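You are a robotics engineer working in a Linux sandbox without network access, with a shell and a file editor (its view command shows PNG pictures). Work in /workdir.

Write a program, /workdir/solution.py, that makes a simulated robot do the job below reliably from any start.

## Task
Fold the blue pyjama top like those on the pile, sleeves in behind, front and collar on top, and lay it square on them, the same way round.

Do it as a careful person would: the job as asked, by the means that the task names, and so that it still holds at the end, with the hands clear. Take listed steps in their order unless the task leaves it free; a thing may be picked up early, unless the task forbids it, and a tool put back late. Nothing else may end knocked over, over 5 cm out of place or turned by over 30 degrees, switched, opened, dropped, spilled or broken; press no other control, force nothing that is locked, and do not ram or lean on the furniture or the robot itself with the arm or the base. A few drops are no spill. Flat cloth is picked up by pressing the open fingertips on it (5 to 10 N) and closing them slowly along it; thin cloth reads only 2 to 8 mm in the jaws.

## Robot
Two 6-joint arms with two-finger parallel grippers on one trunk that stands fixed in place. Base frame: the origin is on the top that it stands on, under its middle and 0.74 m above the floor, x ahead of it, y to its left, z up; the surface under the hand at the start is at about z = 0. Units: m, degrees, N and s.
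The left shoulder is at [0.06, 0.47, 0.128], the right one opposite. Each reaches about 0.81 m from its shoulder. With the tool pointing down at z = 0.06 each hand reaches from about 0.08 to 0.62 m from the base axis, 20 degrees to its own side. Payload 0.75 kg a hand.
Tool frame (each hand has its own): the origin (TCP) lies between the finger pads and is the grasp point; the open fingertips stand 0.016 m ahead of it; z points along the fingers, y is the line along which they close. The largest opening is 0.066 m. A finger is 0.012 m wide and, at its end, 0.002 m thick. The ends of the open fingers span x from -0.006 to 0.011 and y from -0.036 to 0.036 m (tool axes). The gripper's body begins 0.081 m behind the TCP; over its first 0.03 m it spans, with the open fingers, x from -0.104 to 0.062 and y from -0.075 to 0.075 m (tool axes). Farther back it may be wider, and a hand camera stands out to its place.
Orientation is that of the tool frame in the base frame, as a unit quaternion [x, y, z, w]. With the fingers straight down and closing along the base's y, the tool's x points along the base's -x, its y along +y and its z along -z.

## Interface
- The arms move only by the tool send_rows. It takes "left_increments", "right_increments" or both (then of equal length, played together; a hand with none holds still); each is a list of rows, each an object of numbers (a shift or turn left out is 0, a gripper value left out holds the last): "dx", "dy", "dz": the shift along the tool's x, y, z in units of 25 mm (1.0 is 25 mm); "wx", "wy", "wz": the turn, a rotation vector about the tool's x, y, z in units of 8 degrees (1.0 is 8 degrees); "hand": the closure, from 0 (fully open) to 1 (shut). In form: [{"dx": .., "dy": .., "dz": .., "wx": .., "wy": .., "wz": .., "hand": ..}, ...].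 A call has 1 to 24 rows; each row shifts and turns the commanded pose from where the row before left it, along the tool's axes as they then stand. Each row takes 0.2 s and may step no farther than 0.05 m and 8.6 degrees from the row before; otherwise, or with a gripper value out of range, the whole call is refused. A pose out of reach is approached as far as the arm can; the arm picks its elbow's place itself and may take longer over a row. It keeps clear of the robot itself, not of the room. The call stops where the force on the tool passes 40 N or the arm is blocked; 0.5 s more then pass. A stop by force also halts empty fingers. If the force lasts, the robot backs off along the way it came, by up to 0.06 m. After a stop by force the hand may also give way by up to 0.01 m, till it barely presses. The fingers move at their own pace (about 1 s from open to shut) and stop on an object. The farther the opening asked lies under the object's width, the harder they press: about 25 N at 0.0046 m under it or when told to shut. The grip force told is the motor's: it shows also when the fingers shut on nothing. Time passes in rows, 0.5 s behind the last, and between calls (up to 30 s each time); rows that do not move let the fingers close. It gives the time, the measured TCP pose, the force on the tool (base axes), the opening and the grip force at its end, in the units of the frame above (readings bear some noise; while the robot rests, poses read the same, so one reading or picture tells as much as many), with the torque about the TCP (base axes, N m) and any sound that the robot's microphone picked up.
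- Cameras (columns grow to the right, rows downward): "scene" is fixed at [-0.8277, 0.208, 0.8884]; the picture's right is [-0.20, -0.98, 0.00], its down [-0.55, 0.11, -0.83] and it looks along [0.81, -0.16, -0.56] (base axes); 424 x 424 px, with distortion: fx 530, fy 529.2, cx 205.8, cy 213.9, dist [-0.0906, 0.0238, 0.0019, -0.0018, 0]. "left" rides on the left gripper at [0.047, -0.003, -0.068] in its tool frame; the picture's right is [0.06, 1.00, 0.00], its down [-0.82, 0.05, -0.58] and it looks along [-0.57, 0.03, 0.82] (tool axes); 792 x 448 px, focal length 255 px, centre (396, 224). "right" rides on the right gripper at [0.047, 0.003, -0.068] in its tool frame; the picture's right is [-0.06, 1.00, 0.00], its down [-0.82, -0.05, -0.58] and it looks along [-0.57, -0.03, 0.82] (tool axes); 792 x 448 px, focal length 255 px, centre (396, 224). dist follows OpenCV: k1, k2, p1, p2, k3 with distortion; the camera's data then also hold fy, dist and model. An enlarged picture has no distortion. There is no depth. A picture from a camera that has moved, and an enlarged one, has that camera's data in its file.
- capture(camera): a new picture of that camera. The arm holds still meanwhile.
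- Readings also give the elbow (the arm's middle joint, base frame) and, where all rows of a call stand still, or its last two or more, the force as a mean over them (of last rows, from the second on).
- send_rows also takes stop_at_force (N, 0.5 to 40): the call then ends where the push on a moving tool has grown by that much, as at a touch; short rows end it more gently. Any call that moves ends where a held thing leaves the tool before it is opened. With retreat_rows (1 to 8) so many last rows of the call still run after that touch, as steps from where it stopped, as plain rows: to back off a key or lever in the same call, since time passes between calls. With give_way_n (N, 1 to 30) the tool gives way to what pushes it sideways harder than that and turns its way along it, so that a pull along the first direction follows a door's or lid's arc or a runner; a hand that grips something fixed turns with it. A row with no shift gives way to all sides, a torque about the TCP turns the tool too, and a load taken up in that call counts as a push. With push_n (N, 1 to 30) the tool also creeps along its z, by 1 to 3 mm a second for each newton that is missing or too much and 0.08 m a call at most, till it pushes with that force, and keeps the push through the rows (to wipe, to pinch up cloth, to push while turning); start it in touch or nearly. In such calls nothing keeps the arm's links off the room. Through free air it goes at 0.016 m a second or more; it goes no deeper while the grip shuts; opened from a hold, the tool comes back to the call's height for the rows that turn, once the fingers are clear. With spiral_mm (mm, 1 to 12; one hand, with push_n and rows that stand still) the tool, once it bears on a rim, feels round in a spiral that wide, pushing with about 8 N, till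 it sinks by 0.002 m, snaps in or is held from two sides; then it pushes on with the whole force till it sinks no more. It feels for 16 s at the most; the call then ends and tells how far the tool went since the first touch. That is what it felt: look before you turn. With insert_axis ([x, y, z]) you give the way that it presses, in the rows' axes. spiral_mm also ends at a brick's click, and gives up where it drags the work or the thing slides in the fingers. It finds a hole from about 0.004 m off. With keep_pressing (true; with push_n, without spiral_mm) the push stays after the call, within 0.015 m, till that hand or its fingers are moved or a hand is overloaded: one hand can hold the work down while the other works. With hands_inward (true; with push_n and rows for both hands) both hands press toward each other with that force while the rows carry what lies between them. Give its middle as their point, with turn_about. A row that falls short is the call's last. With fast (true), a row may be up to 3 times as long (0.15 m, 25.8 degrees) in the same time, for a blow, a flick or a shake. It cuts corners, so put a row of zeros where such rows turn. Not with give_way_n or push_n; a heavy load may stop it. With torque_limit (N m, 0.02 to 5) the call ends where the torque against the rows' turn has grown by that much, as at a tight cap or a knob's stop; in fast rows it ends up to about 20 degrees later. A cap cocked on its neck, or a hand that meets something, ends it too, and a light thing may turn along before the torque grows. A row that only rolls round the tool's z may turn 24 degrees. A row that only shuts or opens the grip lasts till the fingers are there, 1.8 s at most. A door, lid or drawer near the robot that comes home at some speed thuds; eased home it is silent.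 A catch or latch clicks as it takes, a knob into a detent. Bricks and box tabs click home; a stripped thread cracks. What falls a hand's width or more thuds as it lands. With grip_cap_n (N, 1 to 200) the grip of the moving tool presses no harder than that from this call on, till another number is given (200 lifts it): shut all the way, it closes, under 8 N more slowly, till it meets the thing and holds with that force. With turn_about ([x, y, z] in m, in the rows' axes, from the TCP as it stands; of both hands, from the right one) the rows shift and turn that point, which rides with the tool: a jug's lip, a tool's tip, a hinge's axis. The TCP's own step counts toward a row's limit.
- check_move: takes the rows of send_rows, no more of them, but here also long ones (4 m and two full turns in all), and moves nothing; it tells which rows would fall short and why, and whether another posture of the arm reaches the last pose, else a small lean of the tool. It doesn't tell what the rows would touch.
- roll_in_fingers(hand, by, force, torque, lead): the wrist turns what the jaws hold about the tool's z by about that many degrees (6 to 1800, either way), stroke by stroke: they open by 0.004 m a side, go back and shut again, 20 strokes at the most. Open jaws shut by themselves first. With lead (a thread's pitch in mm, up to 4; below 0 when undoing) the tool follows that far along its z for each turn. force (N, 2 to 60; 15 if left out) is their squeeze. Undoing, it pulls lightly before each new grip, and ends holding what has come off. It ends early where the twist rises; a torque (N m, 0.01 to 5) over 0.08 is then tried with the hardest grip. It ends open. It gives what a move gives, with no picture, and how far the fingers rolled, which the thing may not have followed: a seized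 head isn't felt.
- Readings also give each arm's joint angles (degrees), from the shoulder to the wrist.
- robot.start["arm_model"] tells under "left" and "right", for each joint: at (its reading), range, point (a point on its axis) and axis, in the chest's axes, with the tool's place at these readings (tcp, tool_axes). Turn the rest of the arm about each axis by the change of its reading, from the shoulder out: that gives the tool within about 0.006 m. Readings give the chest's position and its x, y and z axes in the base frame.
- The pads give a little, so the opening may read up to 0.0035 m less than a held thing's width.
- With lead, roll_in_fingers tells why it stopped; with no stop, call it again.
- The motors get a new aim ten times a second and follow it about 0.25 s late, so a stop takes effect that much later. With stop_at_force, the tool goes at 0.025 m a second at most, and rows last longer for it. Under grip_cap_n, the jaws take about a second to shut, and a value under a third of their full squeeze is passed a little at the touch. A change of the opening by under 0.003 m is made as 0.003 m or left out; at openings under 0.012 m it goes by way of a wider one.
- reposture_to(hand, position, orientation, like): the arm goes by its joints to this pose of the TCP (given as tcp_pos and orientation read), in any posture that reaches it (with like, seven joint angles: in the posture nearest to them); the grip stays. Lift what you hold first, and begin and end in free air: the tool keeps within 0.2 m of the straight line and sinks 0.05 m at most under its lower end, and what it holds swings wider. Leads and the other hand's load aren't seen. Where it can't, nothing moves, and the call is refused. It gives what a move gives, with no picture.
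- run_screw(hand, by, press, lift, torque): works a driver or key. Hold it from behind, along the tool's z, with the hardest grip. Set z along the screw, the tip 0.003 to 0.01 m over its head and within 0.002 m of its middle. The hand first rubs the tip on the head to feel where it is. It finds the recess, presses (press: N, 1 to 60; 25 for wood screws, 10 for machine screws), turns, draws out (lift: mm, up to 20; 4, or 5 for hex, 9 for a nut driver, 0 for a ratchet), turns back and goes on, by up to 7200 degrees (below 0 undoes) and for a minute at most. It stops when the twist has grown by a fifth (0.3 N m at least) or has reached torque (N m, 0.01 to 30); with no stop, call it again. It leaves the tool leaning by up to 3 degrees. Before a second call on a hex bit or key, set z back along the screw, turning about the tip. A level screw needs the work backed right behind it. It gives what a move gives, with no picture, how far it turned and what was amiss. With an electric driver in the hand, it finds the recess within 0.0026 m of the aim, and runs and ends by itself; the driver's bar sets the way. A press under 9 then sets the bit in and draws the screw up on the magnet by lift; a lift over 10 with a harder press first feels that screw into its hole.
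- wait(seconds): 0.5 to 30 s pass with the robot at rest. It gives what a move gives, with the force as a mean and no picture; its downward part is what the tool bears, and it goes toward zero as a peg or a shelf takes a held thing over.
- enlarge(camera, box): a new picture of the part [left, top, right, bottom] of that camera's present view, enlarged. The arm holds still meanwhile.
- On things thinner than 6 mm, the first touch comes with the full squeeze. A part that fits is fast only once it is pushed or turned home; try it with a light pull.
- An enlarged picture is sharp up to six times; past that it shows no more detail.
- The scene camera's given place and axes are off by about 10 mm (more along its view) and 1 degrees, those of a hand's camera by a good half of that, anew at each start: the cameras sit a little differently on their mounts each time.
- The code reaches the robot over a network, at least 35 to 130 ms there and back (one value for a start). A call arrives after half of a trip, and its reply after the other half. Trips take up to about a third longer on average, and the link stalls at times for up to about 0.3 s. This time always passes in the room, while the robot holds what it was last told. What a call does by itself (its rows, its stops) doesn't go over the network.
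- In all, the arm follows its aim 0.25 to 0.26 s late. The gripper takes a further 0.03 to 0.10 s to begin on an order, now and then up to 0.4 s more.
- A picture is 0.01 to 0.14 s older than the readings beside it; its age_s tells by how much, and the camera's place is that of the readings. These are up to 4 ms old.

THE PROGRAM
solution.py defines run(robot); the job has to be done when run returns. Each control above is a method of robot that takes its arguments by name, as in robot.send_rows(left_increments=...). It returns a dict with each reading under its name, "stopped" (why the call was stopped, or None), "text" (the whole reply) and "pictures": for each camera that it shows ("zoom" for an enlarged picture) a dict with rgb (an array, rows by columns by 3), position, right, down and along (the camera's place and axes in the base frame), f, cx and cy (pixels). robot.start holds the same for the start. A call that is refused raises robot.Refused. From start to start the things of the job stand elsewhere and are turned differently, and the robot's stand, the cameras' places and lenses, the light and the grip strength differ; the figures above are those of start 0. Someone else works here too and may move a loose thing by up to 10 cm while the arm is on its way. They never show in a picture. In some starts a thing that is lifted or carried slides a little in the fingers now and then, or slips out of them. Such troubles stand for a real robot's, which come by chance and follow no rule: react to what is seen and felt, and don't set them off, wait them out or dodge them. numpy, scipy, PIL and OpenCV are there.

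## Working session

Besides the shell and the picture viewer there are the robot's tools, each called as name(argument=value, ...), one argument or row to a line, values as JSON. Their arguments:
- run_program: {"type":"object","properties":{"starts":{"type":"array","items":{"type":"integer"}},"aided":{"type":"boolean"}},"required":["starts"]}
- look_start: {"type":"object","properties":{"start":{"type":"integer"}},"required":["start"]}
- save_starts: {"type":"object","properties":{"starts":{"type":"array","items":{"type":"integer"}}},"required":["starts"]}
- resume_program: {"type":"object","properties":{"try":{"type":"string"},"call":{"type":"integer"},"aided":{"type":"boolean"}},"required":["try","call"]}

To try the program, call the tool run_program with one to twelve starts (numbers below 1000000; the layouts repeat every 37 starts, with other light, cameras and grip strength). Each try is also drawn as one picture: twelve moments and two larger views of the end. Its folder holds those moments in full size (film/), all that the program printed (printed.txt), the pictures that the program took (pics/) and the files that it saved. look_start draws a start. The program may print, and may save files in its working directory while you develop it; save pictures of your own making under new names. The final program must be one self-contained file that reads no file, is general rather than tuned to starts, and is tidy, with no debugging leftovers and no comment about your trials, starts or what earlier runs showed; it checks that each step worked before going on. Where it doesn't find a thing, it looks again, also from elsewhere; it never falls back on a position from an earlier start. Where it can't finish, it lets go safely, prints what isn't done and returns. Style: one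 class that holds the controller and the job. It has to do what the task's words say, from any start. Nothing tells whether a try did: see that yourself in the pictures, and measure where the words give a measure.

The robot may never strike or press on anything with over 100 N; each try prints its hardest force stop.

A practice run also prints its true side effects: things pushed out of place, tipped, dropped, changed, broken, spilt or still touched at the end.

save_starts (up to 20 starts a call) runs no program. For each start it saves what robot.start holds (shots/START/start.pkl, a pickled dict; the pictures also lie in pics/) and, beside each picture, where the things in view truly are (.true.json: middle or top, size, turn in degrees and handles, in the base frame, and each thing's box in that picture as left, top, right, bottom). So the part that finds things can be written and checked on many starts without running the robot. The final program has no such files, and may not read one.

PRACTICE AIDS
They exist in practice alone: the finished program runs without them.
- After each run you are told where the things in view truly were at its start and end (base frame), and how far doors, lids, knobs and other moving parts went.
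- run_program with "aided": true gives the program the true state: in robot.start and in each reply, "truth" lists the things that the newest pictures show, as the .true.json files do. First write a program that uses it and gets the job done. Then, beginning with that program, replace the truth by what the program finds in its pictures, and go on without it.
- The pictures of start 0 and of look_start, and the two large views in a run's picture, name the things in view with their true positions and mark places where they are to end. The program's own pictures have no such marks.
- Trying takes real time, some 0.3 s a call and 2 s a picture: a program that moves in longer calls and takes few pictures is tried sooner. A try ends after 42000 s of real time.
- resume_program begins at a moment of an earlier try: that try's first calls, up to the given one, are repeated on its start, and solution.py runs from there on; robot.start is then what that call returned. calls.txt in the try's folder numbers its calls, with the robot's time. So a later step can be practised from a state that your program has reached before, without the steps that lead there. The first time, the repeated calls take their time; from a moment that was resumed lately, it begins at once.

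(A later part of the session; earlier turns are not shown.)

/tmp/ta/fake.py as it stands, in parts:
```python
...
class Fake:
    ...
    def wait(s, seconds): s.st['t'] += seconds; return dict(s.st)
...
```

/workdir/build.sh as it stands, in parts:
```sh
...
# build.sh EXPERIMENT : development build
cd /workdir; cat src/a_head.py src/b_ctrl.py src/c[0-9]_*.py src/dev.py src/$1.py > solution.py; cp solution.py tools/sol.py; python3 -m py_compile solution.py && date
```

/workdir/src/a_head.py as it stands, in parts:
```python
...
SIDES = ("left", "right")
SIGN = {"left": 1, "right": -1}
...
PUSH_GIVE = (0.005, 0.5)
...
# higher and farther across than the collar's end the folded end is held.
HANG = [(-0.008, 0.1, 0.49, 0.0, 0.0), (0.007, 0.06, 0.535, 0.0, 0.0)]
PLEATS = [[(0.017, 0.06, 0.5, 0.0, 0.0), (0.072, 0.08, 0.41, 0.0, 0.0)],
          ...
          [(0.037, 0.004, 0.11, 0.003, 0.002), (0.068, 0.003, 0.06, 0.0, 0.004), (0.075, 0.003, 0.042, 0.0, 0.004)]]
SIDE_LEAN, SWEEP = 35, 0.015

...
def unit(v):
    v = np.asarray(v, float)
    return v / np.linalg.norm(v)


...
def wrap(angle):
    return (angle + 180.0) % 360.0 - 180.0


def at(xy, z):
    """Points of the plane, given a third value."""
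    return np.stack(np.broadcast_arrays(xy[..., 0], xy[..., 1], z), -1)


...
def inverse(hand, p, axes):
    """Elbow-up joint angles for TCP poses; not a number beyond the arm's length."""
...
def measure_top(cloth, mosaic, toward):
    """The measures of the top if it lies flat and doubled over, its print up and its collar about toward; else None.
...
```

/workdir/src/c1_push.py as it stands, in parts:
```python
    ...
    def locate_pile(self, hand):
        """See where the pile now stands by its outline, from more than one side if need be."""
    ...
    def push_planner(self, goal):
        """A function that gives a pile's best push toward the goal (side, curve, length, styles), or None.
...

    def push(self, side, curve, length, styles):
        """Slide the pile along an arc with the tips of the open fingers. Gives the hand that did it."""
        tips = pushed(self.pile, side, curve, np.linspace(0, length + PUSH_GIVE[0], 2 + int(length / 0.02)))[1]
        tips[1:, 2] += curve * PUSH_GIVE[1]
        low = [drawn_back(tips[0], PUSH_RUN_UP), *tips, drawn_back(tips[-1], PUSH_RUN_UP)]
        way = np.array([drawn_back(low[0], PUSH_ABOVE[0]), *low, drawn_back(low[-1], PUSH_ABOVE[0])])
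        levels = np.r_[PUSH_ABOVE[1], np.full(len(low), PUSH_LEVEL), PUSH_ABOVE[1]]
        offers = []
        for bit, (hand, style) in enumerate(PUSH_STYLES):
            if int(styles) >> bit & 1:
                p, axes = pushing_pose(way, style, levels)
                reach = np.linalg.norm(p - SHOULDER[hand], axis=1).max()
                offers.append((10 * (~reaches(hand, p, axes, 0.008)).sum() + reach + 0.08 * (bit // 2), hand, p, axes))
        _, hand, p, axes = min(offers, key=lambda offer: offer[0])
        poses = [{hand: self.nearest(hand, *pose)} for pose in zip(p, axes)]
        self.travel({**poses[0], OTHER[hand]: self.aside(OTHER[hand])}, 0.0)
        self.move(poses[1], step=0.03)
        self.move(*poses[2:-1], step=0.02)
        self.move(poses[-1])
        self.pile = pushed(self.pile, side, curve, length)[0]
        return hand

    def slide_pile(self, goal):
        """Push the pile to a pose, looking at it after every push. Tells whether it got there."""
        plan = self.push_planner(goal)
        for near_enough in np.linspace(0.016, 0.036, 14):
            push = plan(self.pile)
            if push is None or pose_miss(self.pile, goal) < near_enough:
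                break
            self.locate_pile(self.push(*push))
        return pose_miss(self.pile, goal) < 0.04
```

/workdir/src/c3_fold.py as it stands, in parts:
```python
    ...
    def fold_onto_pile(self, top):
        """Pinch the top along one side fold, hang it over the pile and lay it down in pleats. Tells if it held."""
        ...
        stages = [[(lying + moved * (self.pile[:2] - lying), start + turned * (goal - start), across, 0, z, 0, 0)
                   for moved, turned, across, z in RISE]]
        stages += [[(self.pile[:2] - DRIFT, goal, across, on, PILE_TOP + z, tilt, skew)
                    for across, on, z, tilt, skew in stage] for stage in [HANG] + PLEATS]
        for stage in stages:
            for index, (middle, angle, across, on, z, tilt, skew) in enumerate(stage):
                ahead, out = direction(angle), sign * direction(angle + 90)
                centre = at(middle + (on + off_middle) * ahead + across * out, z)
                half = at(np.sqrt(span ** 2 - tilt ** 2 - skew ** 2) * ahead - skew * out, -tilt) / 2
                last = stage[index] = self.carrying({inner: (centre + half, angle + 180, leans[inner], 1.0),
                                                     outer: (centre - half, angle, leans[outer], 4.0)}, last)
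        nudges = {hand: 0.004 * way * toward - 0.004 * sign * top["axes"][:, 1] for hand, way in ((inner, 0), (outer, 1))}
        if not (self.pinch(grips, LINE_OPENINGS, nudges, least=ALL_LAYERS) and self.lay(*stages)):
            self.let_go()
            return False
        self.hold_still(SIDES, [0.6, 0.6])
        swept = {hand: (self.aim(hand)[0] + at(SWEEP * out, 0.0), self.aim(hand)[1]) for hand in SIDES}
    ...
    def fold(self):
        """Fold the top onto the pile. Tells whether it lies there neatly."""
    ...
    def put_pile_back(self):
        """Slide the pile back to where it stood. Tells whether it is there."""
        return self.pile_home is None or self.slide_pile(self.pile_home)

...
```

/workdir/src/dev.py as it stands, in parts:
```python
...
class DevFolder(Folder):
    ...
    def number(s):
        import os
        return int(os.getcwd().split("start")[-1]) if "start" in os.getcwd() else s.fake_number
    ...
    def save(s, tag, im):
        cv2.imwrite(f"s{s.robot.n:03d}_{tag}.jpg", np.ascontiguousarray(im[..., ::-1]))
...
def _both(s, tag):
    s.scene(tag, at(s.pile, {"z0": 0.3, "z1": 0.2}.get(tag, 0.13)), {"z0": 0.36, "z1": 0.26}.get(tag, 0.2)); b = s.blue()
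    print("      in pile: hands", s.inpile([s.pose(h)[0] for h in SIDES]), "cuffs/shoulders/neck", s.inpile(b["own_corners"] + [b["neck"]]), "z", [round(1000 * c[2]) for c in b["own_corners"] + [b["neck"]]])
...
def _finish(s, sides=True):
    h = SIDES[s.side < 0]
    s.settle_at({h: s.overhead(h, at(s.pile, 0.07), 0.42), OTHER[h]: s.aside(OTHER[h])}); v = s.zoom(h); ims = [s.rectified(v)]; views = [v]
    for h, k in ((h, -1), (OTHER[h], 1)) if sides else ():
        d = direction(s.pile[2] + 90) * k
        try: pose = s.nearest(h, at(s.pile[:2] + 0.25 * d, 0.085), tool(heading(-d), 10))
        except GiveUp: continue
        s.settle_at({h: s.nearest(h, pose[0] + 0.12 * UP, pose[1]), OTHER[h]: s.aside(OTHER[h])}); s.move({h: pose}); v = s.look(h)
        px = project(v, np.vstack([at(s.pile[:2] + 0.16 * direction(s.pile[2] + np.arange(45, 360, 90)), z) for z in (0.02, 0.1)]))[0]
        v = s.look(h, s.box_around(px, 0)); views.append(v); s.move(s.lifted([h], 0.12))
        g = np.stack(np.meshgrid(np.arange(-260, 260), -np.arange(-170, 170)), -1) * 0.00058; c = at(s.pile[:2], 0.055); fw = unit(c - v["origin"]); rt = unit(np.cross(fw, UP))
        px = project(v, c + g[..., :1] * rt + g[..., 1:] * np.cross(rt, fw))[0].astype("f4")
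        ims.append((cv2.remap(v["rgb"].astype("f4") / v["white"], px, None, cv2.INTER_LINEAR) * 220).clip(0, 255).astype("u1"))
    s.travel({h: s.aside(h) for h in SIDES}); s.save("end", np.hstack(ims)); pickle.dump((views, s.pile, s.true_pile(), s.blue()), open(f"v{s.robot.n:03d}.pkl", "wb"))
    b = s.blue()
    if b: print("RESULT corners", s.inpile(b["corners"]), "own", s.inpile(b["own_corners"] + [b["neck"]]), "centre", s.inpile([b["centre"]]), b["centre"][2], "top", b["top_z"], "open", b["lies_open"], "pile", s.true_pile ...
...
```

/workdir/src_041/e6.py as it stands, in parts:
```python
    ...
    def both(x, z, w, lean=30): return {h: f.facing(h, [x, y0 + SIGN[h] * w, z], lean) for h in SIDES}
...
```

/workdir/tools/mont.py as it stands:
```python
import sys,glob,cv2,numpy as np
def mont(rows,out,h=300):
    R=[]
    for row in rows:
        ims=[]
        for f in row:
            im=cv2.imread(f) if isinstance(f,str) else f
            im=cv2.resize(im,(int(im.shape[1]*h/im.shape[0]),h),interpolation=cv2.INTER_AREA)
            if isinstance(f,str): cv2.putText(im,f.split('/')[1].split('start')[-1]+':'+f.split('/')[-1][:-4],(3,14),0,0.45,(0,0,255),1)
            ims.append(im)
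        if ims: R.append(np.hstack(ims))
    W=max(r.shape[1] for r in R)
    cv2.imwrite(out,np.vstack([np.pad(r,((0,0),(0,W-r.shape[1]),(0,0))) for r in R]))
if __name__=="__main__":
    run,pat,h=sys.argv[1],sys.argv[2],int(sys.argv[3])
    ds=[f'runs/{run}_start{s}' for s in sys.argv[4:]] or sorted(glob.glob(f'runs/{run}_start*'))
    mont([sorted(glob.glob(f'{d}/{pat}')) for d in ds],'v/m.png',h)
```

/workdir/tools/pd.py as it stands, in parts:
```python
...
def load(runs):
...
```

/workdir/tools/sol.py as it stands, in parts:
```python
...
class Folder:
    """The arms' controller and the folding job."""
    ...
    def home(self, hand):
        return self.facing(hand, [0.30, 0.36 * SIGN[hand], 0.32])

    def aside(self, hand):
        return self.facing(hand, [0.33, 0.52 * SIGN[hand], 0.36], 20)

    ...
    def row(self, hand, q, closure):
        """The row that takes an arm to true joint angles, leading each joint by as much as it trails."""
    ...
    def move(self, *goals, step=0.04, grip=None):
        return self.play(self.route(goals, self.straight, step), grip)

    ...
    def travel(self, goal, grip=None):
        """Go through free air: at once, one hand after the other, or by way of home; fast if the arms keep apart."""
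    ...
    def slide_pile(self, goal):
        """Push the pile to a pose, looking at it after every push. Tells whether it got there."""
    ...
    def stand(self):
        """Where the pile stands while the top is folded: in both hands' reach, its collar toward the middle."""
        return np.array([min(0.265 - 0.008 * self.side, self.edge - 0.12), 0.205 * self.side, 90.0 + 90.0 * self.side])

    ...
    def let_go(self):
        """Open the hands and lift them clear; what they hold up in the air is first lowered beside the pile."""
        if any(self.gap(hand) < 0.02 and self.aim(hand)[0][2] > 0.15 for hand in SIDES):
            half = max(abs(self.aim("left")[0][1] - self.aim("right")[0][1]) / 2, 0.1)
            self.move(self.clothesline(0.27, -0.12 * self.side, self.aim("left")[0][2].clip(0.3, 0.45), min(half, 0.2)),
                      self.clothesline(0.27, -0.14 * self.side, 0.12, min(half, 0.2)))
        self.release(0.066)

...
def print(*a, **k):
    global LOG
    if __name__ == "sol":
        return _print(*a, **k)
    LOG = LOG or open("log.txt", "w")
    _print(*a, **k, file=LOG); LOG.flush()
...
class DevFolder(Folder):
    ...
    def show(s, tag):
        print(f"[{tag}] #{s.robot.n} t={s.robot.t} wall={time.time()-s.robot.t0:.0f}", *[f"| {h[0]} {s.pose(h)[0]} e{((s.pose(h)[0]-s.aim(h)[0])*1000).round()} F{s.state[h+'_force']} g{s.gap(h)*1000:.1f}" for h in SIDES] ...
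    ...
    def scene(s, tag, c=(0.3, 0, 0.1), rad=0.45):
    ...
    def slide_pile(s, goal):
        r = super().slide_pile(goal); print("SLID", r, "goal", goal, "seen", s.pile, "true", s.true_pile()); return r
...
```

```bash
cd /workdir && python tools/pd.py 043 | tail -40; grep -E "^push|seen|SLID" runs/043_start639/log.txt | cut -c1-170 | tail -34
```

```text
112
blue 0 curve 0 len 0.02 0.05 n 2 true-exp [-3. -0. -0.] sd [3. 1. 2.] seen-exp [-3. -0. -1.] sd [1. 1. 1.] turn 0.0
blue 0 curve 0 len 0.05 0.1 n 3 true-exp [-4.  4.  3.] sd [2. 3. 4.] seen-exp [-4.  3.  4.] sd [1. 3. 2.] turn 0.0
blue 0 curve 0 len 0.1 0.16 n 1 true-exp [ 1.  3. -2.] sd [0. 0. 0.] seen-exp [-2.  1. -2.] sd [0. 0. 0.] turn 0.0
blue 0 curve 0 len 0.16 0.3 n 8 true-exp [-2.  1. -2.] sd [2. 2. 4.] seen-exp [-3. -0.  0.] sd [1. 3. 3.] turn 0.0
blue 0 curve 3.5 len 0.02 0.05 n 6 true-exp [-2.  1. -0.] sd [3. 1. 5.] seen-exp [-7.  1.  0.] sd [8. 2. 3.] turn 7.0
blue 0 curve 3.5 len 0.05 0.1 n 1 true-exp [-3. -1. -1.] sd [0. 0. 0.] seen-exp [-3. -1.  0.] sd [0. 0. 0.] turn 12.0
blue 0 curve 3.5 len 0.1 0.16 n 5 true-exp [ 3. -1. -0.] sd [4. 6. 4.] seen-exp [-0. -1.  0.] sd [4. 5. 3.] turn 28.0
blue 0 curve 3.5 len 0.16 0.3 n 2 true-exp [1. 3. 2.] sd [0. 1. 1.] seen-exp [2. 6. 4.] sd [1. 1. 0.] turn 41.0
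blue 0 curve 6.5 len 0.02 0.05 n 2 true-exp [ 4.  2. -3.] sd [0. 0. 1.] seen-exp [ 2. -1. -3.] sd [2. 1. 1.] turn 14.0
blue 0 curve 6.5 len 0.05 0.1 n 8 true-exp [ 0.  2. -3.] sd [7. 5. 5.] seen-exp [ 0.  1. -3.] sd [6. 5. 6.] turn 27.0
blue 0 curve 6.5 len 0.1 0.16 n 6 true-exp [-1.  3.  2.] sd [5. 6. 7.] seen-exp [-0.  2. -1.] sd [6. 5. 6.] turn 39.0
blue 0 curve 6.5 len 0.16 0.3 n 5 true-exp [-0. -1.  2.] sd [2. 8. 2.] seen-exp [2. 3. 0.] sd [3. 5. 1.] turn 75.0
blue 1 curve 0 len 0.02 0.05 n 7 true-exp [-5.  1.  6.] sd [6. 2. 4.] seen-exp [-4.  5.  6.] sd [6. 5. 4.] turn 0.0
blue 1 curve 0 len 0.05 0.1 n 3 true-exp [-7. 13.  9.] sd [2. 6. 3.] seen-exp [-7. 13. 10.] sd [0. 3. 1.] turn 0.0
blue 1 curve 0 len 0.1 0.16 n 1 true-exp [-5.  7.  8.] sd [0. 0. 0.] seen-exp [-5. 13.  6.] sd [0. 0. 0.] turn 0.0
blue 1 curve 0 len 0.16 0.3 n 1 true-exp [-0.  6.  5.] sd [0. 0. 0.] seen-exp [1. 7. 4.] sd [0. 0. 0.] turn 0.0
blue 1 curve 3.5 len 0.02 0.05 n 4 true-exp [-4.  2. -3.] sd [6. 2. 8.] seen-exp [-5.  2. -2.] sd [7. 2. 7.] turn 6.0
blue 1 curve 3.5 len 0.05 0.1 n 6 true-exp [-3.  3. -5.] sd [5. 4. 4.] seen-exp [-4.  3. -3.] sd [4. 5. 4.] turn 16.0
blue 1 curve 3.5 len 0.16 0.3 n 4 true-exp [ 6.  1. -2.] sd [7. 9. 3.] seen-exp [ 7.  5. -2.] sd [7. 6. 3.] turn 41.0
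blue 1 curve 6.5 len 0.02 0.05 n 11 true-exp [ 1.  2. -2.] sd [6. 1. 2.] seen-exp [-4. -1. -2.] sd [5. 3. 2.] turn 14.0
blue 1 curve 6.5 len 0.05 0.1 n 11 true-exp [ 2.  2. -3.] sd [7. 2. 3.] seen-exp [-2.  3. -4.] sd [8. 3. 3.] turn 26.0
blue 1 curve 6.5 len 0.1 0.16 n 13 true-exp [ 4. -0. -7.] sd [8. 7. 4.] seen-exp [ 3. -1. -6.] sd [8. 5. 5.] turn 46.0
blue 1 curve 6.5 len 0.16 0.3 n 2 true-exp [-2. -0. -5.] sd [11.  1.  4.] seen-exp [-10.   5.  -5.] sd [3. 8. 1.] turn 61.0
   t=109.7 seen [ 0.272 -0.234  1.078] pink [ 0.283 -0.234  5.   ] green [ 0.271 -0.237  1.   ]
push [  1.     0.     0.03 170.  ] right expect [ 0.271 -0.204  1.078]
   t=120.8 seen [ 0.272 -0.206  1.078] pink [ 0.283 -0.204  6.   ] green [ 0.271 -0.212  3.   ]
SLID True goal [ 0.273 -0.205  0.   ] seen [ 0.272 -0.206  1.078] true [ 0.283 -0.204  6.   ]
   sides [(38, 103, 98), (58, 109, 94), (-54, 102, 83), (-32, 103, 89)] pile [ 0.283 -0.204  6.   ] seen [ 0.276 -0.207  5.288]
push [  3.    -6.5    0.09 128.  ] right expect [  0.259  -0.294 -28.23 ]
   t=326.6 seen [  0.254  -0.296 -24.23 ] pink [  0.264  -0.298 -23.   ] green [  0.258  -0.289 -26.   ]
push [ 2.    -6.5    0.075  8.   ] right expect [  0.196  -0.25  -52.162]
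   t=337.5 seen [  0.2    -0.25  -44.162] pink [  0.207  -0.252 -43.   ] green [  0.206  -0.239 -46.   ]
push [ 0.   -6.5   0.03 51.  ] right expect [  0.219  -0.273 -55.334]
   t=347.7 seen [  0.222  -0.276 -51.334] pink [  0.226  -0.278 -52.   ] green [  0.221  -0.264 -55.   ]
push [  2.     0.     0.03 170.  ] right expect [  0.203  -0.253 -51.334]
   t=358.8 seen [  0.2    -0.26  -45.334] pink [  0.21   -0.261 -46.   ] green [  0.207  -0.248 -49.   ]
push [ 0.   -6.5   0.03 35.  ] right expect [  0.219  -0.283 -56.507]
   t=370.4 seen [  0.224  -0.286 -52.507] pink [  0.229  -0.289 -54.   ] green [  0.223  -0.274 -57.   ]
push [  2.     0.     0.03 170.  ] right expect [  0.206  -0.262 -52.507]
   t=381.6 seen [  0.202  -0.272 -46.507] pink [  0.211  -0.271 -48.   ] green [  0.208  -0.257 -51.   ]
push [  0.    -6.5    0.03 163.  ] right expect [  0.22   -0.296 -57.68 ]
   t=393.4 seen [  0.226  -0.298 -53.68 ] pink [  0.231  -0.3   -55.   ] green [  0.224  -0.285 -58.   ]
push [  2.      0.      0.045 170.   ] right expect [  0.199  -0.262 -53.68 ]
   t=405.1 seen [  0.192  -0.274 -45.68 ] pink [  0.204  -0.274 -47.   ] green [  0.201  -0.26  -50.   ]
push [  0.     -3.5     0.075 162.   ] right expect [  0.237  -0.334 -60.72 ]
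   t=417.3 seen [  0.242  -0.336 -56.72 ] pink [  0.25   -0.338 -56.   ] green [  0.242  -0.323 -60.   ]
push [  2.     0.     0.09 170.  ] right expect [  0.193  -0.261 -56.72 ]
   t=429.0 seen [  0.184  -0.276 -46.72 ] pink [  0.194  -0.276 -47.   ] green [  0.192  -0.262 -50.   ]
push [  0.      0.      0.225 162.   ] right expect [  0.338  -0.44  -46.72 ]
   t=442.2 seen [  0.344  -0.436 -42.72 ] pink [  0.352  -0.436 -42.   ] green [  0.352  -0.424 -45.   ]
push [  2.    -3.5    0.09 162.  ] right expect [  0.289  -0.366 -60.768]
   t=454.9 seen [  0.294  -0.37  -46.768] pink [  0.303  -0.368 -50.   ] green [  0.298  -0.355 -54.   ]
push [  2.     -3.5     0.075 170.   ] right expect [  0.25   -0.309 -61.808]
   t=465.9 seen [  0.262  -0.31  -53.808] pink [  0.27   -0.311 -54.   ] green [  0.264  -0.297 -57.   ]
push [  2.      0.      0.075 170.   ] right expect [  0.218  -0.249 -53.808]
   t=476.7 seen [  0.212  -0.262 -43.808] pink [  0.22   -0.263 -44.   ] green [  0.219  -0.251 -47.   ]
SLID True goal [  0.197  -0.266 -61.489] seen [  0.212  -0.262 -43.808] true [  0.22   -0.263 -44.   ]
```

```bash
cd /workdir && for s in 647 653 629 641 664; do echo == $s; grep -E "^push|t=.*seen|SLID|FOLD" runs/043_start$s/log.txt | python -c "
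import sys,re
import numpy as np
L=sys.stdin.read().split('\n'); last=None
for l in L:
    a=[np.array(x.split(),float) for x in re.findall(r'\[([^\]]*)\]',l)]
    if l.startswith('push'): last=(a[0],l.split(']')[1].split()[0],a[1])
    elif l.startswith('FOLD'): print(' FOLD')
    elif l.startswith('SLID'): print(' SLID',(a[2]-a[0]).round(3))
    elif last: print('  ',int(last[0][0]),last[0][1],last[0][2],last[1][0],int(last[0][3]),'dyaw %+.0f'%(a[0][2]-last[2][2]),'green-seen %+.0f'%((a[2][2]-a[0][2]+180)%360-180), end=';'); last=None
"; done; cat tools/simpush.py
```

```text
== 647
   1 0.0 0.225 r 170 dyaw +0 green-seen +1;   2 6.5 0.105 r 162 dyaw -2 green-seen +2;   3 6.5 0.105 l 85 dyaw +8 green-seen -2; SLID [3.e-03 4.e-03 5.e+00]
 FOLD
   3 -6.5 0.045 r 160 dyaw +2 green-seen -2;   2 -6.5 0.105 r 162 dyaw +8 green-seen -1;   3 -6.5 0.06 r 128 dyaw +6 green-seen -4;   2 3.5 0.03 r 170 dyaw +10 green-seen -2;   0 6.5 0.06 r 162 dyaw +2 green-seen -3;   0 -6.5 0.12 r 162 dyaw +2 green-seen -4;   2 0.0 0.12 r 170 dyaw +6 green-seen -1;   2 0.0 0.03 r 170 dyaw +10 green-seen -2;   2 -3.5 0.03 r 170 dyaw +4 green-seen +0;   1 -6.5 0.03 r 162 dyaw +0 green-seen -2;   0 -6.5 0.045 l 177 dyaw +0 green-seen -1;   3 0.0 0.06 r 170 dyaw +8 green-seen -6; SLID [0.013 0.017 7.738]
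== 653
   1 0.0 0.09 r 170 dyaw +0 green-seen -0;   0 6.5 0.06 r 128 dyaw -2 green-seen +2;   2 6.5 0.21 r 170 dyaw +2 green-seen -1;   0 3.5 0.06 r 170 dyaw +0 green-seen -1; SLID [-0.003  0.     1.   ]
 FOLD
   2 -6.5 0.12 r 32 dyaw +6 green-seen -3;   1 -3.5 0.075 r 32 dyaw +2 green-seen -1;   0 -6.5 0.15 r 160 dyaw +0 green-seen -1; SLID [ 3.000e-03 -1.900e-02  4.752e+00]
== 629
   1 0.0 0.21 r 170 dyaw +0 green-seen +2;   2 6.5 0.195 r 32 dyaw +0 green-seen +1;   3 6.5 0.075 l 85 dyaw +8 green-seen -2; SLID [5.e-03 0.e+00 6.e+00]
 FOLD
   2 -6.5 0.165 r 32 dyaw +6 green-seen +0;   1 -6.5 0.03 r 170 dyaw +2 green-seen -2;   0 -6.5 0.12 r 128 dyaw +0 green-seen +1; SLID [ 0.02  -0.005  0.097]
== 641
   1 0.0 0.24 r 170 dyaw +0 green-seen -0;   2 6.5 0.165 r 162 dyaw -2 green-seen -2;   3 6.5 0.105 l 21 dyaw +8 green-seen -3; SLID [-4.0e-03  2.0e-03  1.3e+01]
 FOLD
   3 -6.5 0.06 r 160 dyaw +6 green-seen -7;   0 -6.5 0.06 r 170 dyaw +4 green-seen -5;   2 -6.5 0.12 r 32 dyaw +12 green-seen -6;   3 -6.5 0.12 r 128 dyaw +6 green-seen -3; SLID [ 1.000e-03 -1.000e-03 -1.001e+00]
== 664
   1 6.5 0.09 r 32 dyaw -6 green-seen +0;   3 3.5 0.15 l 85 dyaw +6 green-seen -1; SLID [ 0.001 -0.006  0.   ]
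 FOLD
   0 -6.5 0.06 r 170 dyaw +2 green-seen -2;   2 -6.5 0.135 r 32 dyaw +10 green-seen -2; SLID [-0.005 -0.007  2.638]
"""simpush.py [layouts]: the push planner against a noisy model, out (with the heap) and back."""
import sys,os,time,glob,pickle; sys.path.insert(0,'/workdir/tools')
from fake import *; from tr import truth; from sol import *; import cv2
rnd=np.random.default_rng(1); N=int(os.environ.get('N',30))
def heap(k,T):
    for f in sorted(glob.glob('/workdir/runs/0[2-4]*_start*/k*.pkl')):
        if int(f.split('start')[1].split('/')[0])%37==k and f==sorted(glob.glob(os.path.dirname(f)+'/k*.pkl'))[0]:
            c=pickle.load(open(f,'rb'))['cloth']
            if .01<c.sum()*CELL**2<.05: return c
    b=T['blue']; m=np.zeros(MAP_SHAPE,'u1'); c=np.array(b['own_corners'])[:,:2]; cv2.fillConvexPoly(m,cv2.convexHull(to_cell(np.vstack([c,np.array(b['corners'])[:,:2]])).astype('i4')),1); return m>0
def trial(f,plan,start,goal,loaded):
    bias=rnd.normal(size=3)*([.006,.006,2.5] if loaded else [.002,.002,1.5]); true=start.copy(); room=f.pile_room(); low=room(true)
    see=lambda:true+at(rot(2,true[2])[:2,:2]@bias[:2],bias[2])+rnd.normal(size=3)*[.0025,.0025,1.5]; seen=start
    for n in range(15):
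        p=plan(seen) if n<14 and pose_miss(seen,goal)>.016+n*.02/13 else None
        if p is None: break
        side,curve,length,_=p; e=pushed(seen,side,curve,length)[0]; A=rot(2,e[2]+90*side)[:2,:2]; d=(true-seen)[:2]@A
        true=at(e[:2]+A@(np.array([0,d[1]])+rnd.normal(size=2)*[.004,.003+.03*length]),e[2]-curve*(.4 if loaded else .1)+rnd.normal()*3+(true[2]-seen[2])*.3+d[1]*-300*min(length/.1,1)*0)
        seen=see(); low=min(low,room(true))
    return n,np.linalg.norm((true-goal)[:2]),abs(wrap(true[2]-goal[2])),low
table=None
for k in [int(a) for a in sys.argv[1:]] or range(37):
    f=sol.Folder(Fake(k)); f.push_table=table; T=truth(k); f.side=1 if T['pink']['centre'][1]>0 else -1; f.edge=min(.56,{5:.37,33:.362,22:.42,4:.416}.get(k,.5)) if f.side>0 else .56
    home=np.r_[T['pink']['centre'][:2],T['pink']['yaw']-3]; out=[k,home.round(2)]
    for loaded in (0,1):
        f.cloth=np.zeros(MAP_SHAPE,bool) if loaded else heap(k,T); r=f.pile_room()(f.stand())
        if not loaded and r<.03: out.append(f'blocked {r:.2f}'); f.cloth[:]=False
        t=time.time(); a,b=(f.stand(),home) if loaded else (home,f.stand()); plan=f.push_planner(b); t=time.time()-t
        R=np.array([trial(f,plan,a+loaded*rnd.normal(size=3)*[.008,.008,4],b,loaded) for _ in range(N)])
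        out.append(f'| n {R[:,0].mean():.1f}/{R[:,0].max():.0f} d {R[:,1].mean()*1000:.0f}/{R[:,1].max()*1000:.0f} yaw {R[:,2].mean():.0f}/{R[:,2].max():.0f} room {R[:,3].min()*1000:.0f} {t:.0f}s')
    table=f.push_table; print(*out,flush=True)
```

```bash
cd /workdir && python - <<'E'
import re
p='src/c3_fold.py'; s=open(p).read()
s=s.replace("half = at(np.sqrt(span ** 2 - tilt ** 2 - skew ** 2) * ahead - skew * out, -tilt) / 2","half = at(np.sqrt((span + TAUT) ** 2 - tilt ** 2 - skew ** 2) * ahead - skew * out, -tilt) / 2")
open(p,'w').write(s)
p='src/a_head.py'; s=open(p).read()
s=s.replace("SIDE_LEAN, SWEEP = 35, 0.015","SIDE_LEAN, TAUT, SWEEP = 35, 0.0, 0.015")
open(p,'w').write(s)
p='src/c1_push.py'; s=open(p).read()
s=s.replace('''    def push(self, side, curve, length, styles):
        """Slide the pile along an arc with the tips of the open fingers. Gives the hand that did it."""''','''    def push(self, side, curve, length, styles, veer):
        """Slide the pile along an arc with the open fingertips, turned against its veer. Gives the hand that did it."""''')
s=s.replace("tips[1:, 2] += curve * PUSH_GIVE[1]","tips[1:, 2] += curve * PUSH_GIVE[1] - veer")
s=s.replace('''        plan = self.push_planner(goal)
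''','''        plan, veers = self.push_planner(goal), np.zeros(4)
''')
s=s.replace('''            self.locate_pile(self.push(*push))
''','''            side = push[0]
            hand, expected = self.push(*push, veers[side]), self.pile
            self.locate_pile(hand)
            veers[side] = np.clip(veers[side] + 0.7 * wrap(self.pile[2] - expected[2]), -10, 10)
''')
open(p,'w').write(s)
E
cat > src/e25.py <<'E'
FROM = "043"
def experiment(f):
    top = measure_top(f.cloth, f.mosaic, np.array([-f.side, 0.0])); f.pile = pickle.load(open(f.later[0], "rb"))["pile"]
    def dry(paths, grip=None, **o):
        for h, path in paths.items():
            for pose in path: f.row(h, inverse(h, *pose), None)
        return True
    f.play = dry; f.pinch = lambda *a, **k: True
    def lay(rise, hang, *pleats):
        f.move(*rise, step=0.04); f.move(*hang, step=0.02)
        del f.play, f.pinch; f.show("hang")
        def apart(goal, d):
            u = unit(goal["left"][0] - goal["right"][0]); return {h: (goal[h][0] + SIGN[h] * d / 2 * u, goal[h][1]) for h in SIDES}
        def shot(tag):
            f.scene(tag, at(f.pile, 0.42), 0.22); print("   span", np.linalg.norm(f.pose("left")[0] - f.pose("right")[0]).round(4))
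        shot("p")
        for d in (0.006, 0.012, 0.018):
            f.move(apart(hang[-1], d)); f.state = f.robot.wait(seconds=0.5); shot("p")
        for k, part in enumerate(pleats):
            f.move(*[apart(g, 0.012) for g in part], step=0.022); f.both(f"z{k + 1}")
        return True
    f.lay = lay; f.fold_onto_pile(top)
E
./build.sh e25; sed -n 231,236p runs/043_start647/calls.txt
```

```text
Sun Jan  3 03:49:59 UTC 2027
231 278.2 s send_rows
232 282.6 s send_rows
233 286.1 s send_rows
234 287.7 s wait
235 287.8 s enlarge
236 290.0 s send_rows
```

resume_program(
  try="043_start631",
  call=231,
  aided=true,
)

```text
start 631: the program ran to its end; ended at 353 s after 39 calls; force stops 0; side effects: pyjama pile was pushed out of place; picture: runs/044_start631/film.png
truly, at the start (base frame, m): blue pyjama top middle [0.185, -0.13, 0.028], its own corners (two of the hem, then the upper outer ends) [[0.204, -0.223, 0.004], [0.101, -0.04, 0.002], [0.187, -0.112, 0.001], [0.205, -0.117, 0.001]], the middle of its top edge [0.109, -0.13, 0.002], 15% lying open; folded pink pyjama top middle [0.228, 0.276, 0.039], turned 74.0 degrees; folded green pyjama top middle [0.215, 0.268, 0.013], turned 71.0 degrees
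truly, at the end (base frame, m): blue pyjama top middle [0.248, 0.218, 0.067], its own corners (two of the hem, then the upper outer ends) [[0.321, 0.22, 0.055], [0.229, 0.216, 0.064], [0.198, 0.158, 0.054], [0.288, 0.143, 0.056]], the middle of its top edge [0.251, 0.115, 0.06], 22% lying open
truly, parts that move: dial turns from 0 (shut) to 355 (open) degrees: 0 at the start, 0 to 0 on the way, 0 at the end
```

```bash
cd /workdir; grep -v carry runs/044_start631/log.txt | cut -c1-220; python tools/pk.py 044 'p*,z2,z3' 400 m 631; python tools/pk.py 044 'end' 340 n 631; python -c "
import cv2,numpy as np
a,b=[cv2.imread(f'/workdir/v/{n}.png') for n in 'mn']; w=max(a.shape[1],b.shape[1]); cv2.imwrite('/workdir/v/m.png',np.vstack([np.pad(x,((0,0),(0,w-x.shape[1]),(0,0))) for x in (a,b)]))"
```

```text
resumed /workdir/runs/043_start631/k219_271.1.pkl
[hang] #219 t=0 wall=3 | l [0.232 0.219 0.585] e[-4.  2. -1.] F[0.7, 1.4, -1.7] g6.5 | r [0.257 0.072 0.583] e[-2.  6. -2.] F[2.1, 0.8, 3.8] g5.8
[p] #221 t=0 wall=35 | l [0.232 0.219 0.585] e[-4.  2. -1.] F[0.7, 1.4, -1.7] g6.5 | r [0.257 0.072 0.583] e[-2.  6. -2.] F[2.1, 0.8, 3.8] g5.8
      truth [[0.327, 0.219, 0.075], [0.255, 0.259, 0.272], [0.227, 0.109, 0.528], [0.265, 0.126, 0.333]] [0.252, 0.082, 0.498] 0.592 [[0.27, 0.086, 0.455], [0.288, 0.26, 0.355], [0.184, 0.253, 0.354], [0.244, 0.07, 0.572
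   span 0.1486
[p] #224 t=311.6 wall=56 | l [0.231 0.216 0.582] e[-4. -3. -5.] F[0.7, -5.1, 5.3] g6.5 | r [0.258 0.076 0.574] e[ -2.  13. -11.] F[3.5, 5.6, 6.6] g5.8
      truth [[0.318, 0.21, 0.072], [0.255, 0.265, 0.269], [0.226, 0.111, 0.521], [0.266, 0.134, 0.327]] [0.253, 0.086, 0.49] 0.584 [[0.273, 0.091, 0.447], [0.288, 0.261, 0.352], [0.18, 0.247, 0.36], [0.245, 0.073, 0.565]
   span 0.1432
[p] #227 t=313.6 wall=75 | l [0.231 0.217 0.581] e[-4. -5. -6.] F[0.1, -6.6, 6.8] g6.5 | r [0.262 0.077 0.566] e[  1.  17. -18.] F[6.3, 11.3, 7.6] g5.8
      truth [[0.308, 0.2, 0.071], [0.257, 0.27, 0.269], [0.227, 0.114, 0.514], [0.266, 0.147, 0.322]] [0.256, 0.09, 0.481] 0.583 [[0.278, 0.099, 0.44], [0.272, 0.277, 0.186], [0.18, 0.251, 0.36], [0.248, 0.074, 0.557]]
   span 0.1438
[p] #230 t=315.7 wall=92 | l [0.23  0.223 0.582] e[-4. -3. -5.] F[1.1, -6.8, 6.0] g6.5 | r [0.263 0.072 0.57 ] e[  2.  15. -14.] F[5.4, 9.2, 7.6] g5.8
      truth [[0.31, 0.203, 0.072], [0.254, 0.268, 0.269], [0.232, 0.112, 0.517], [0.266, 0.141, 0.325]] [0.257, 0.085, 0.485] 0.584 [[0.276, 0.095, 0.443], [0.271, 0.275, 0.176], [0.178, 0.248, 0.36], [0.249, 0.069, 0.56
   span 0.1548
[z1] #232 t=318.1 wall=113 | l [0.17  0.196 0.462] e[-3. -0. -3.] F[-1.2, -6.6, 3.8] g6.5 | r [0.197 0.042 0.455] e[-3.  9. -9.] F[3.6, 8.0, 4.6] g5.8
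      truth [[0.321, 0.22, 0.055], [0.194, 0.213, 0.138], [0.161, 0.082, 0.387], [0.198, 0.092, 0.198]] [0.189, 0.043, 0.361] 0.461 [[0.328, 0.24, 0.061], [0.135, 0.239, 0.222], [0.12, 0.212, 0.257], [0.194, 0.027, 0.413
      in pile: hands [[73, -4], [65, 152]] cuffs/shoulders/neck [[-80, -9], [47, -18], [96, 108], [58, 103], [73, 150]] z [55, 138, 387, 198, 361]
[z2] #234 t=322.9 wall=162 | l [0.401 0.278 0.268] e[ 1.  0. -3.] F[-6.2, 2.7, -3.5] g6.1 | r [0.39  0.118 0.25 ] e[-1.  2. -6.] F[-7.8, -10.1, -3.5] g5.8
      truth [[0.321, 0.22, 0.054], [0.232, 0.215, 0.068], [0.366, 0.173, 0.187], [0.292, 0.142, 0.059]] [0.385, 0.122, 0.159] 0.267 [[0.395, 0.303, 0.234], [0.249, 0.315, 0.069], [0.2, 0.172, 0.062], [0.393, 0.106, 0.21]
      in pile: hands [[-166, -57], [-135, 100]] cuffs/shoulders/neck [[-80, -9], [9, -15], [-119, 43], [-41, 65], [-131, 96]] z [54, 68, 187, 59, 159]
[z3] #236 t=325.2 wall=186 | l [0.281 0.274 0.226] e[ 2.  1. -4.] F[4.5, -5.3, 1.4] g6.1 | r [0.285 0.117 0.203] e[ -3.   5. -17.] F[6.3, 14.1, 1.3] g5.8
      truth [[0.321, 0.22, 0.054], [0.231, 0.216, 0.068], [0.259, 0.168, 0.137], [0.292, 0.141, 0.058]] [0.305, 0.119, 0.113] 0.225 [[0.362, 0.133, 0.057], [0.314, 0.317, 0.064], [0.252, 0.319, 0.048], [0.263, 0.108, 0.1
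      in pile: hands [[-47, -68], [-32, 88]] cuffs/shoulders/neck [[-80, -9], [10, -16], [-12, 35], [-41, 66], [-52, 89]] z [54, 68, 137, 58, 113]
[z4] #238 t=327.8 wall=218 | l [0.17  0.272 0.1  ] e[3. 0. 0.] F[2.1, -2.7, 2.3] g6.1 | r [0.187 0.112 0.091] e[-3. -1. -8.] F[2.6, 10.3, 0.3] g5.8
      truth [[0.321, 0.22, 0.055], [0.229, 0.216, 0.064], [0.198, 0.158, 0.054], [0.287, 0.143, 0.056]] [0.25, 0.115, 0.06] 0.108 [[0.347, 0.139, 0.061], [0.297, 0.319, 0.054], [0.142, 0.293, 0.071], [0.173, 0.095, 0.071
      in pile: hands [[64, -79], [66, 82]] cuffs/shoulders/neck [[-80, -9], [12, -17], [50, 37], [-37, 63], [4, 86]] z [55, 64, 54, 56, 60]
FOLD True
RESULT corners [[-97, 74], [-68, -111], [96, -103], [97, 92]] own [[-80, -9], [12, -17], [50, 37], [-38, 63], [3, 86]] centre [[-7, -16]] 0.067 top 0.108 open 0.22 pile [   0.243    0.201 -173.   ] [   0.254    0.213 -17
```

View /workdir/v/m.png

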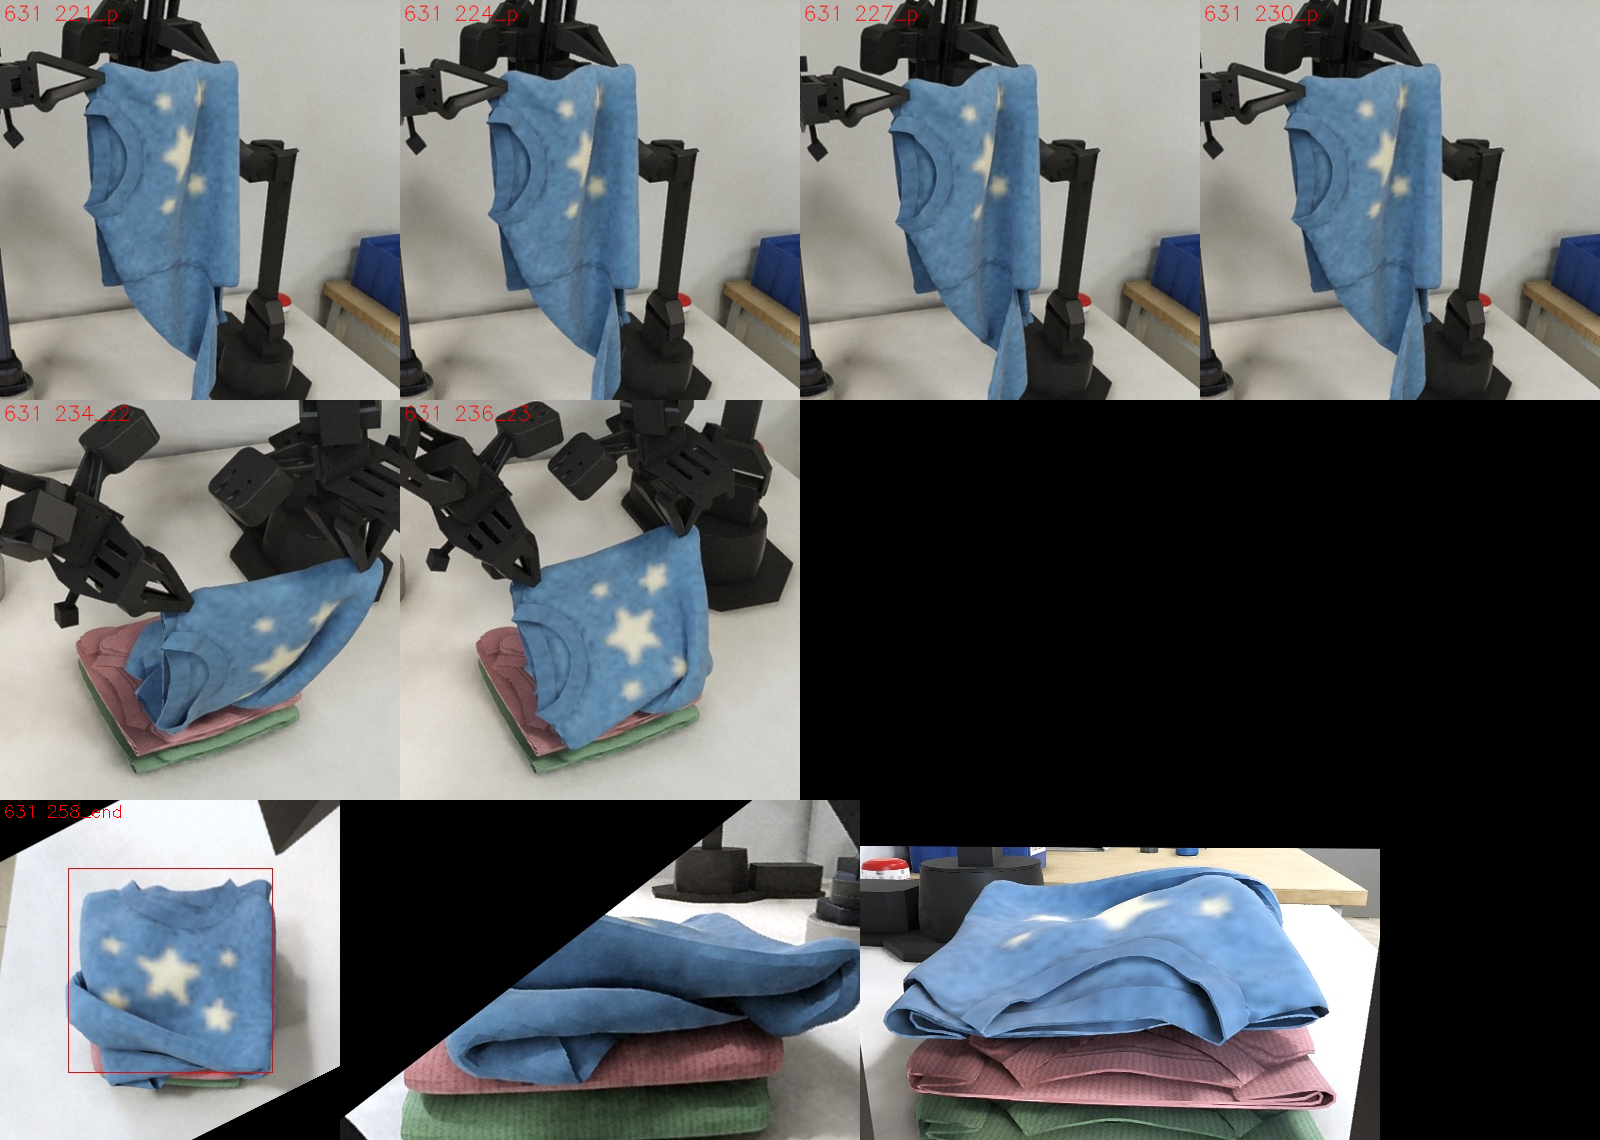

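```bash
cd /workdir && python - <<'E'
p='src/c3_fold.py'; s=open(p).read()
s=s.replace("(span + TAUT) ** 2","(span + TAUT * z) ** 2")
open(p,'w').write(s)
p='src/a_head.py'; s=open(p).read()
a=s.index("HANG = ["); b=s.index("SIDE_LEAN, TAUT")
s=s[:a]+'''HANG = [(-0.008, 0.1, 0.49, 0.0, 0.0), (0.007, 0.063, 0.535, 0.0, 0.0)]
PLEATS = [[(0.017, 0.063, 0.5, 0.0, 0.0), (0.072, 0.085, 0.41, 0.0, 0.0)],
          [(0.02, 0.089, 0.33, 0.005, -0.005), (0.0, 0.085, 0.3, 0.01, -0.007), (-0.028, 0.025, 0.28, 0.02, -0.01),
           (-0.05, 0.02, 0.262, 0.02, -0.01), (-0.142, 0.027, 0.207, 0.01, -0.025)],
          [(-0.108, 0.027, 0.195, 0.01, -0.02), (-0.03, 0.019, 0.168, 0.007, -0.008)],
          [(0.037, 0.009, 0.11, 0.003, 0.002), (0.068, 0.008, 0.06, 0.0, 0.004), (0.075, 0.008, 0.042, 0.0, 0.004)]]
'''+s[b:]
s=s.replace("SIDE_LEAN, TAUT, SWEEP = 35, 0.0, 0.015","SIDE_LEAN, SWEEP = 35, 0.015\n\n# The hands draw apart by this share of their height, so that the cloth stays taut between them.\nTAUT = 0.04")
open(p,'w').write(s)
p='src/dev.py'; s=open(p).read()
s=s.replace('''s.scene(tag, at(s.pile, {"z0": 0.3, "z1": 0.2}.get(tag, 0.13)), {"z0": 0.36, "z1": 0.26}.get(tag, 0.2))''','''s.scene(tag, at(s.pile, {"z0": 0.38, "z1": 0.28}.get(tag, 0.13)), {"z0": 0.26, "z1": 0.24}.get(tag, 0.2))''')
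s=s.replace("""    s.travel({h: s.aside(h) for h in SIDES}); s.save("end\"""","""    s.save("end\"""").replace("""open(f"v{s.robot.n:03d}.pkl", "wb"))
""","""open(f"v{s.robot.n:03d}.pkl", "wb")); s.travel({h: s.aside(h) for h in SIDES})
""")
open(p,'w').write(s)
E
cat > src/e26.py <<'E'
PLAN = {666 + l: dict(TAUT=t) for l, t in ((2, .03), (1, .055), (4, .03), (9, .055), (5, .03), (33, .055), (10, .03), (18, .055), (3, .03), (6, .055), (16, .03), (19, .055))}
def experiment(f):
    V = PLAN.get(f.number(), {}); globals().update(V); print(V); f.tag = "heap"
    try:
        print("NEAT", f.fold())
    except GiveUp:
        print(traceback.format_exc()); f.let_go()
    print("BACK", f.put_pile_back()); f.finish(False)
E
./build.sh e26; cat tools/t12.py | head -40
```

```text
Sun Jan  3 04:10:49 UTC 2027
"""Dry run of spread, align, fold and tuck for reach. env V verbose, VAR variant index"""
import sys,os,time; sys.path.insert(0,'/workdir/tools')
from fake import *; from tr import truth
import cv2; from sol import *
os.makedirs('/tmp/w',exist_ok=True); os.chdir('/tmp/w'); rnd=np.random.default_rng(int(os.environ.get('SEED',1)))
if os.environ.get('VAR'): sol.__dict__.update(sol.VARS[int(os.environ['VAR'])])
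for k in [int(a) for a in sys.argv[1:]] or range(37):
    r=Fake(k); f=sol.DevFolder(r); L=[]; sol.print=lambda *a,**k:L.append(' '.join(map(str,a))); T=truth(k); f.scene=f.both=f.keep=lambda *a:None; f.save=lambda *a:None; f.white={h:np.full(3,200,"f4") for h in SIDES}
    f.side=1 if T['pink']['centre'][1]>0 else -1; f.edge=min(.56,{5:.37,33:.362,22:.42,4:.416}.get(k,.5)) if f.side>0 else .56
    f.pile=np.r_[T['pink']['centre'][:2],T['pink']['yaw']]
    m=np.zeros(sol.MAP_SHAPE,'u1'); c=np.array(T['blue']['own_corners'])[:2,:2]; cv2.line(m,*[tuple(to_cell(p).astype(int).tolist()) for p in c],1,15); f.cloth=m>0
    f.travel({h:f.home(h) for h in sol.SIDES}); y=-.115*f.side; toward=-f.side*(-1 if os.environ.get('FLIP') else 1); stage='survey'; t0=time.time()
    try:
        for centre in (np.array([.3,-.08*f.side]),MAP[f.cloth].mean(0).clip([.2,-.2],[.3,.2]),np.array([.3,y])):
            for inner in SIDES: f.settle_at({h:f.overlook(h,centre+np.array([0,SIGN[h]*(.08 if h==inner else .31)])) for h in SIDES})
        stage='spread'
        f.spread(toward); f.pile=f.stand()+rnd.uniform(-1,1,3)*[.02,.02,10]; x=(0.25 if toward>0 else min(.41,f.edge-.0)); stage='align'
        a=(0 if toward>0 else 180)+rnd.uniform(-5,5); top=dict(origin=np.array([x+rnd.uniform(-.02,.02),y-f.side*rnd.uniform(.035,.06)]),axes=rot(2,a)[:2,:2],length=.232,star=.06)
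        f.travel({h:f.home(h) for h in sol.SIDES}); f.align(top); stage='fold'
        top['origin']=top['origin']+.032*top['axes'][:,0]; top["length"]=.2; top["star"]=.088
        f.travel({h:f.home(h) for h in sol.SIDES}); f.fold_onto_pile(top); stage='look'; h=SIDES[f.side<0]; o=f.overhead(h,at(f.pile,.07),.42)
        for sd in range(4):
            for pl in (-.07,.07):
                f.settle_at({h:o,OTHER[h]:f.aside(OTHER[h])})
                try: f.tuck(sd,pl,.125,.1,.058)
                except sol.GiveUp as e: L.append(f'!! tuck {sd} {pl}')
        if hasattr(sol,'pat'): sol.pat(f)
        stage='ok'
    except sol.GiveUp as e: stage+=repr(e)
    if os.environ.get("V"): print(*L,sep="\n")
    print(k,f.side,stage,f.pile,'t',round(r.st['t']),'cpu',round(time.time()-t0),[l for l in L if '!!' in l][:5],sorted(r.warn)[:1])
```

```bash
cd /workdir && timeout 500 python tools/t12.py 2 10 33 6 2>&1 | cut -c1-250; python - <<'E'
import sys; sys.path.insert(0,'/workdir/tools')
from fake import *; from sol import *
f=sol.Folder(Fake(2)); f.side=1; f.edge=.5; f.pile=np.array([.23,.33,130.]); f.locate_pile=lambda h:None
f.travel({h:f.home(h) for h in SIDES}); print(f.slide_pile(f.stand()), f.pile)
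E
```

```text
2 1 ok [  0.257   0.223 172.883] t 211 cpu 5 [] []
10 -1 ok [ 0.286 -0.209  0.992] t 210 cpu 4 [] []
33 1 ok [  0.235   0.217 176.064] t 211 cpu 5 [] []
6 -1 ok [ 0.261 -0.215  5.007] t 210 cpu 5 [] []
True [  0.272   0.21  180.277]
```

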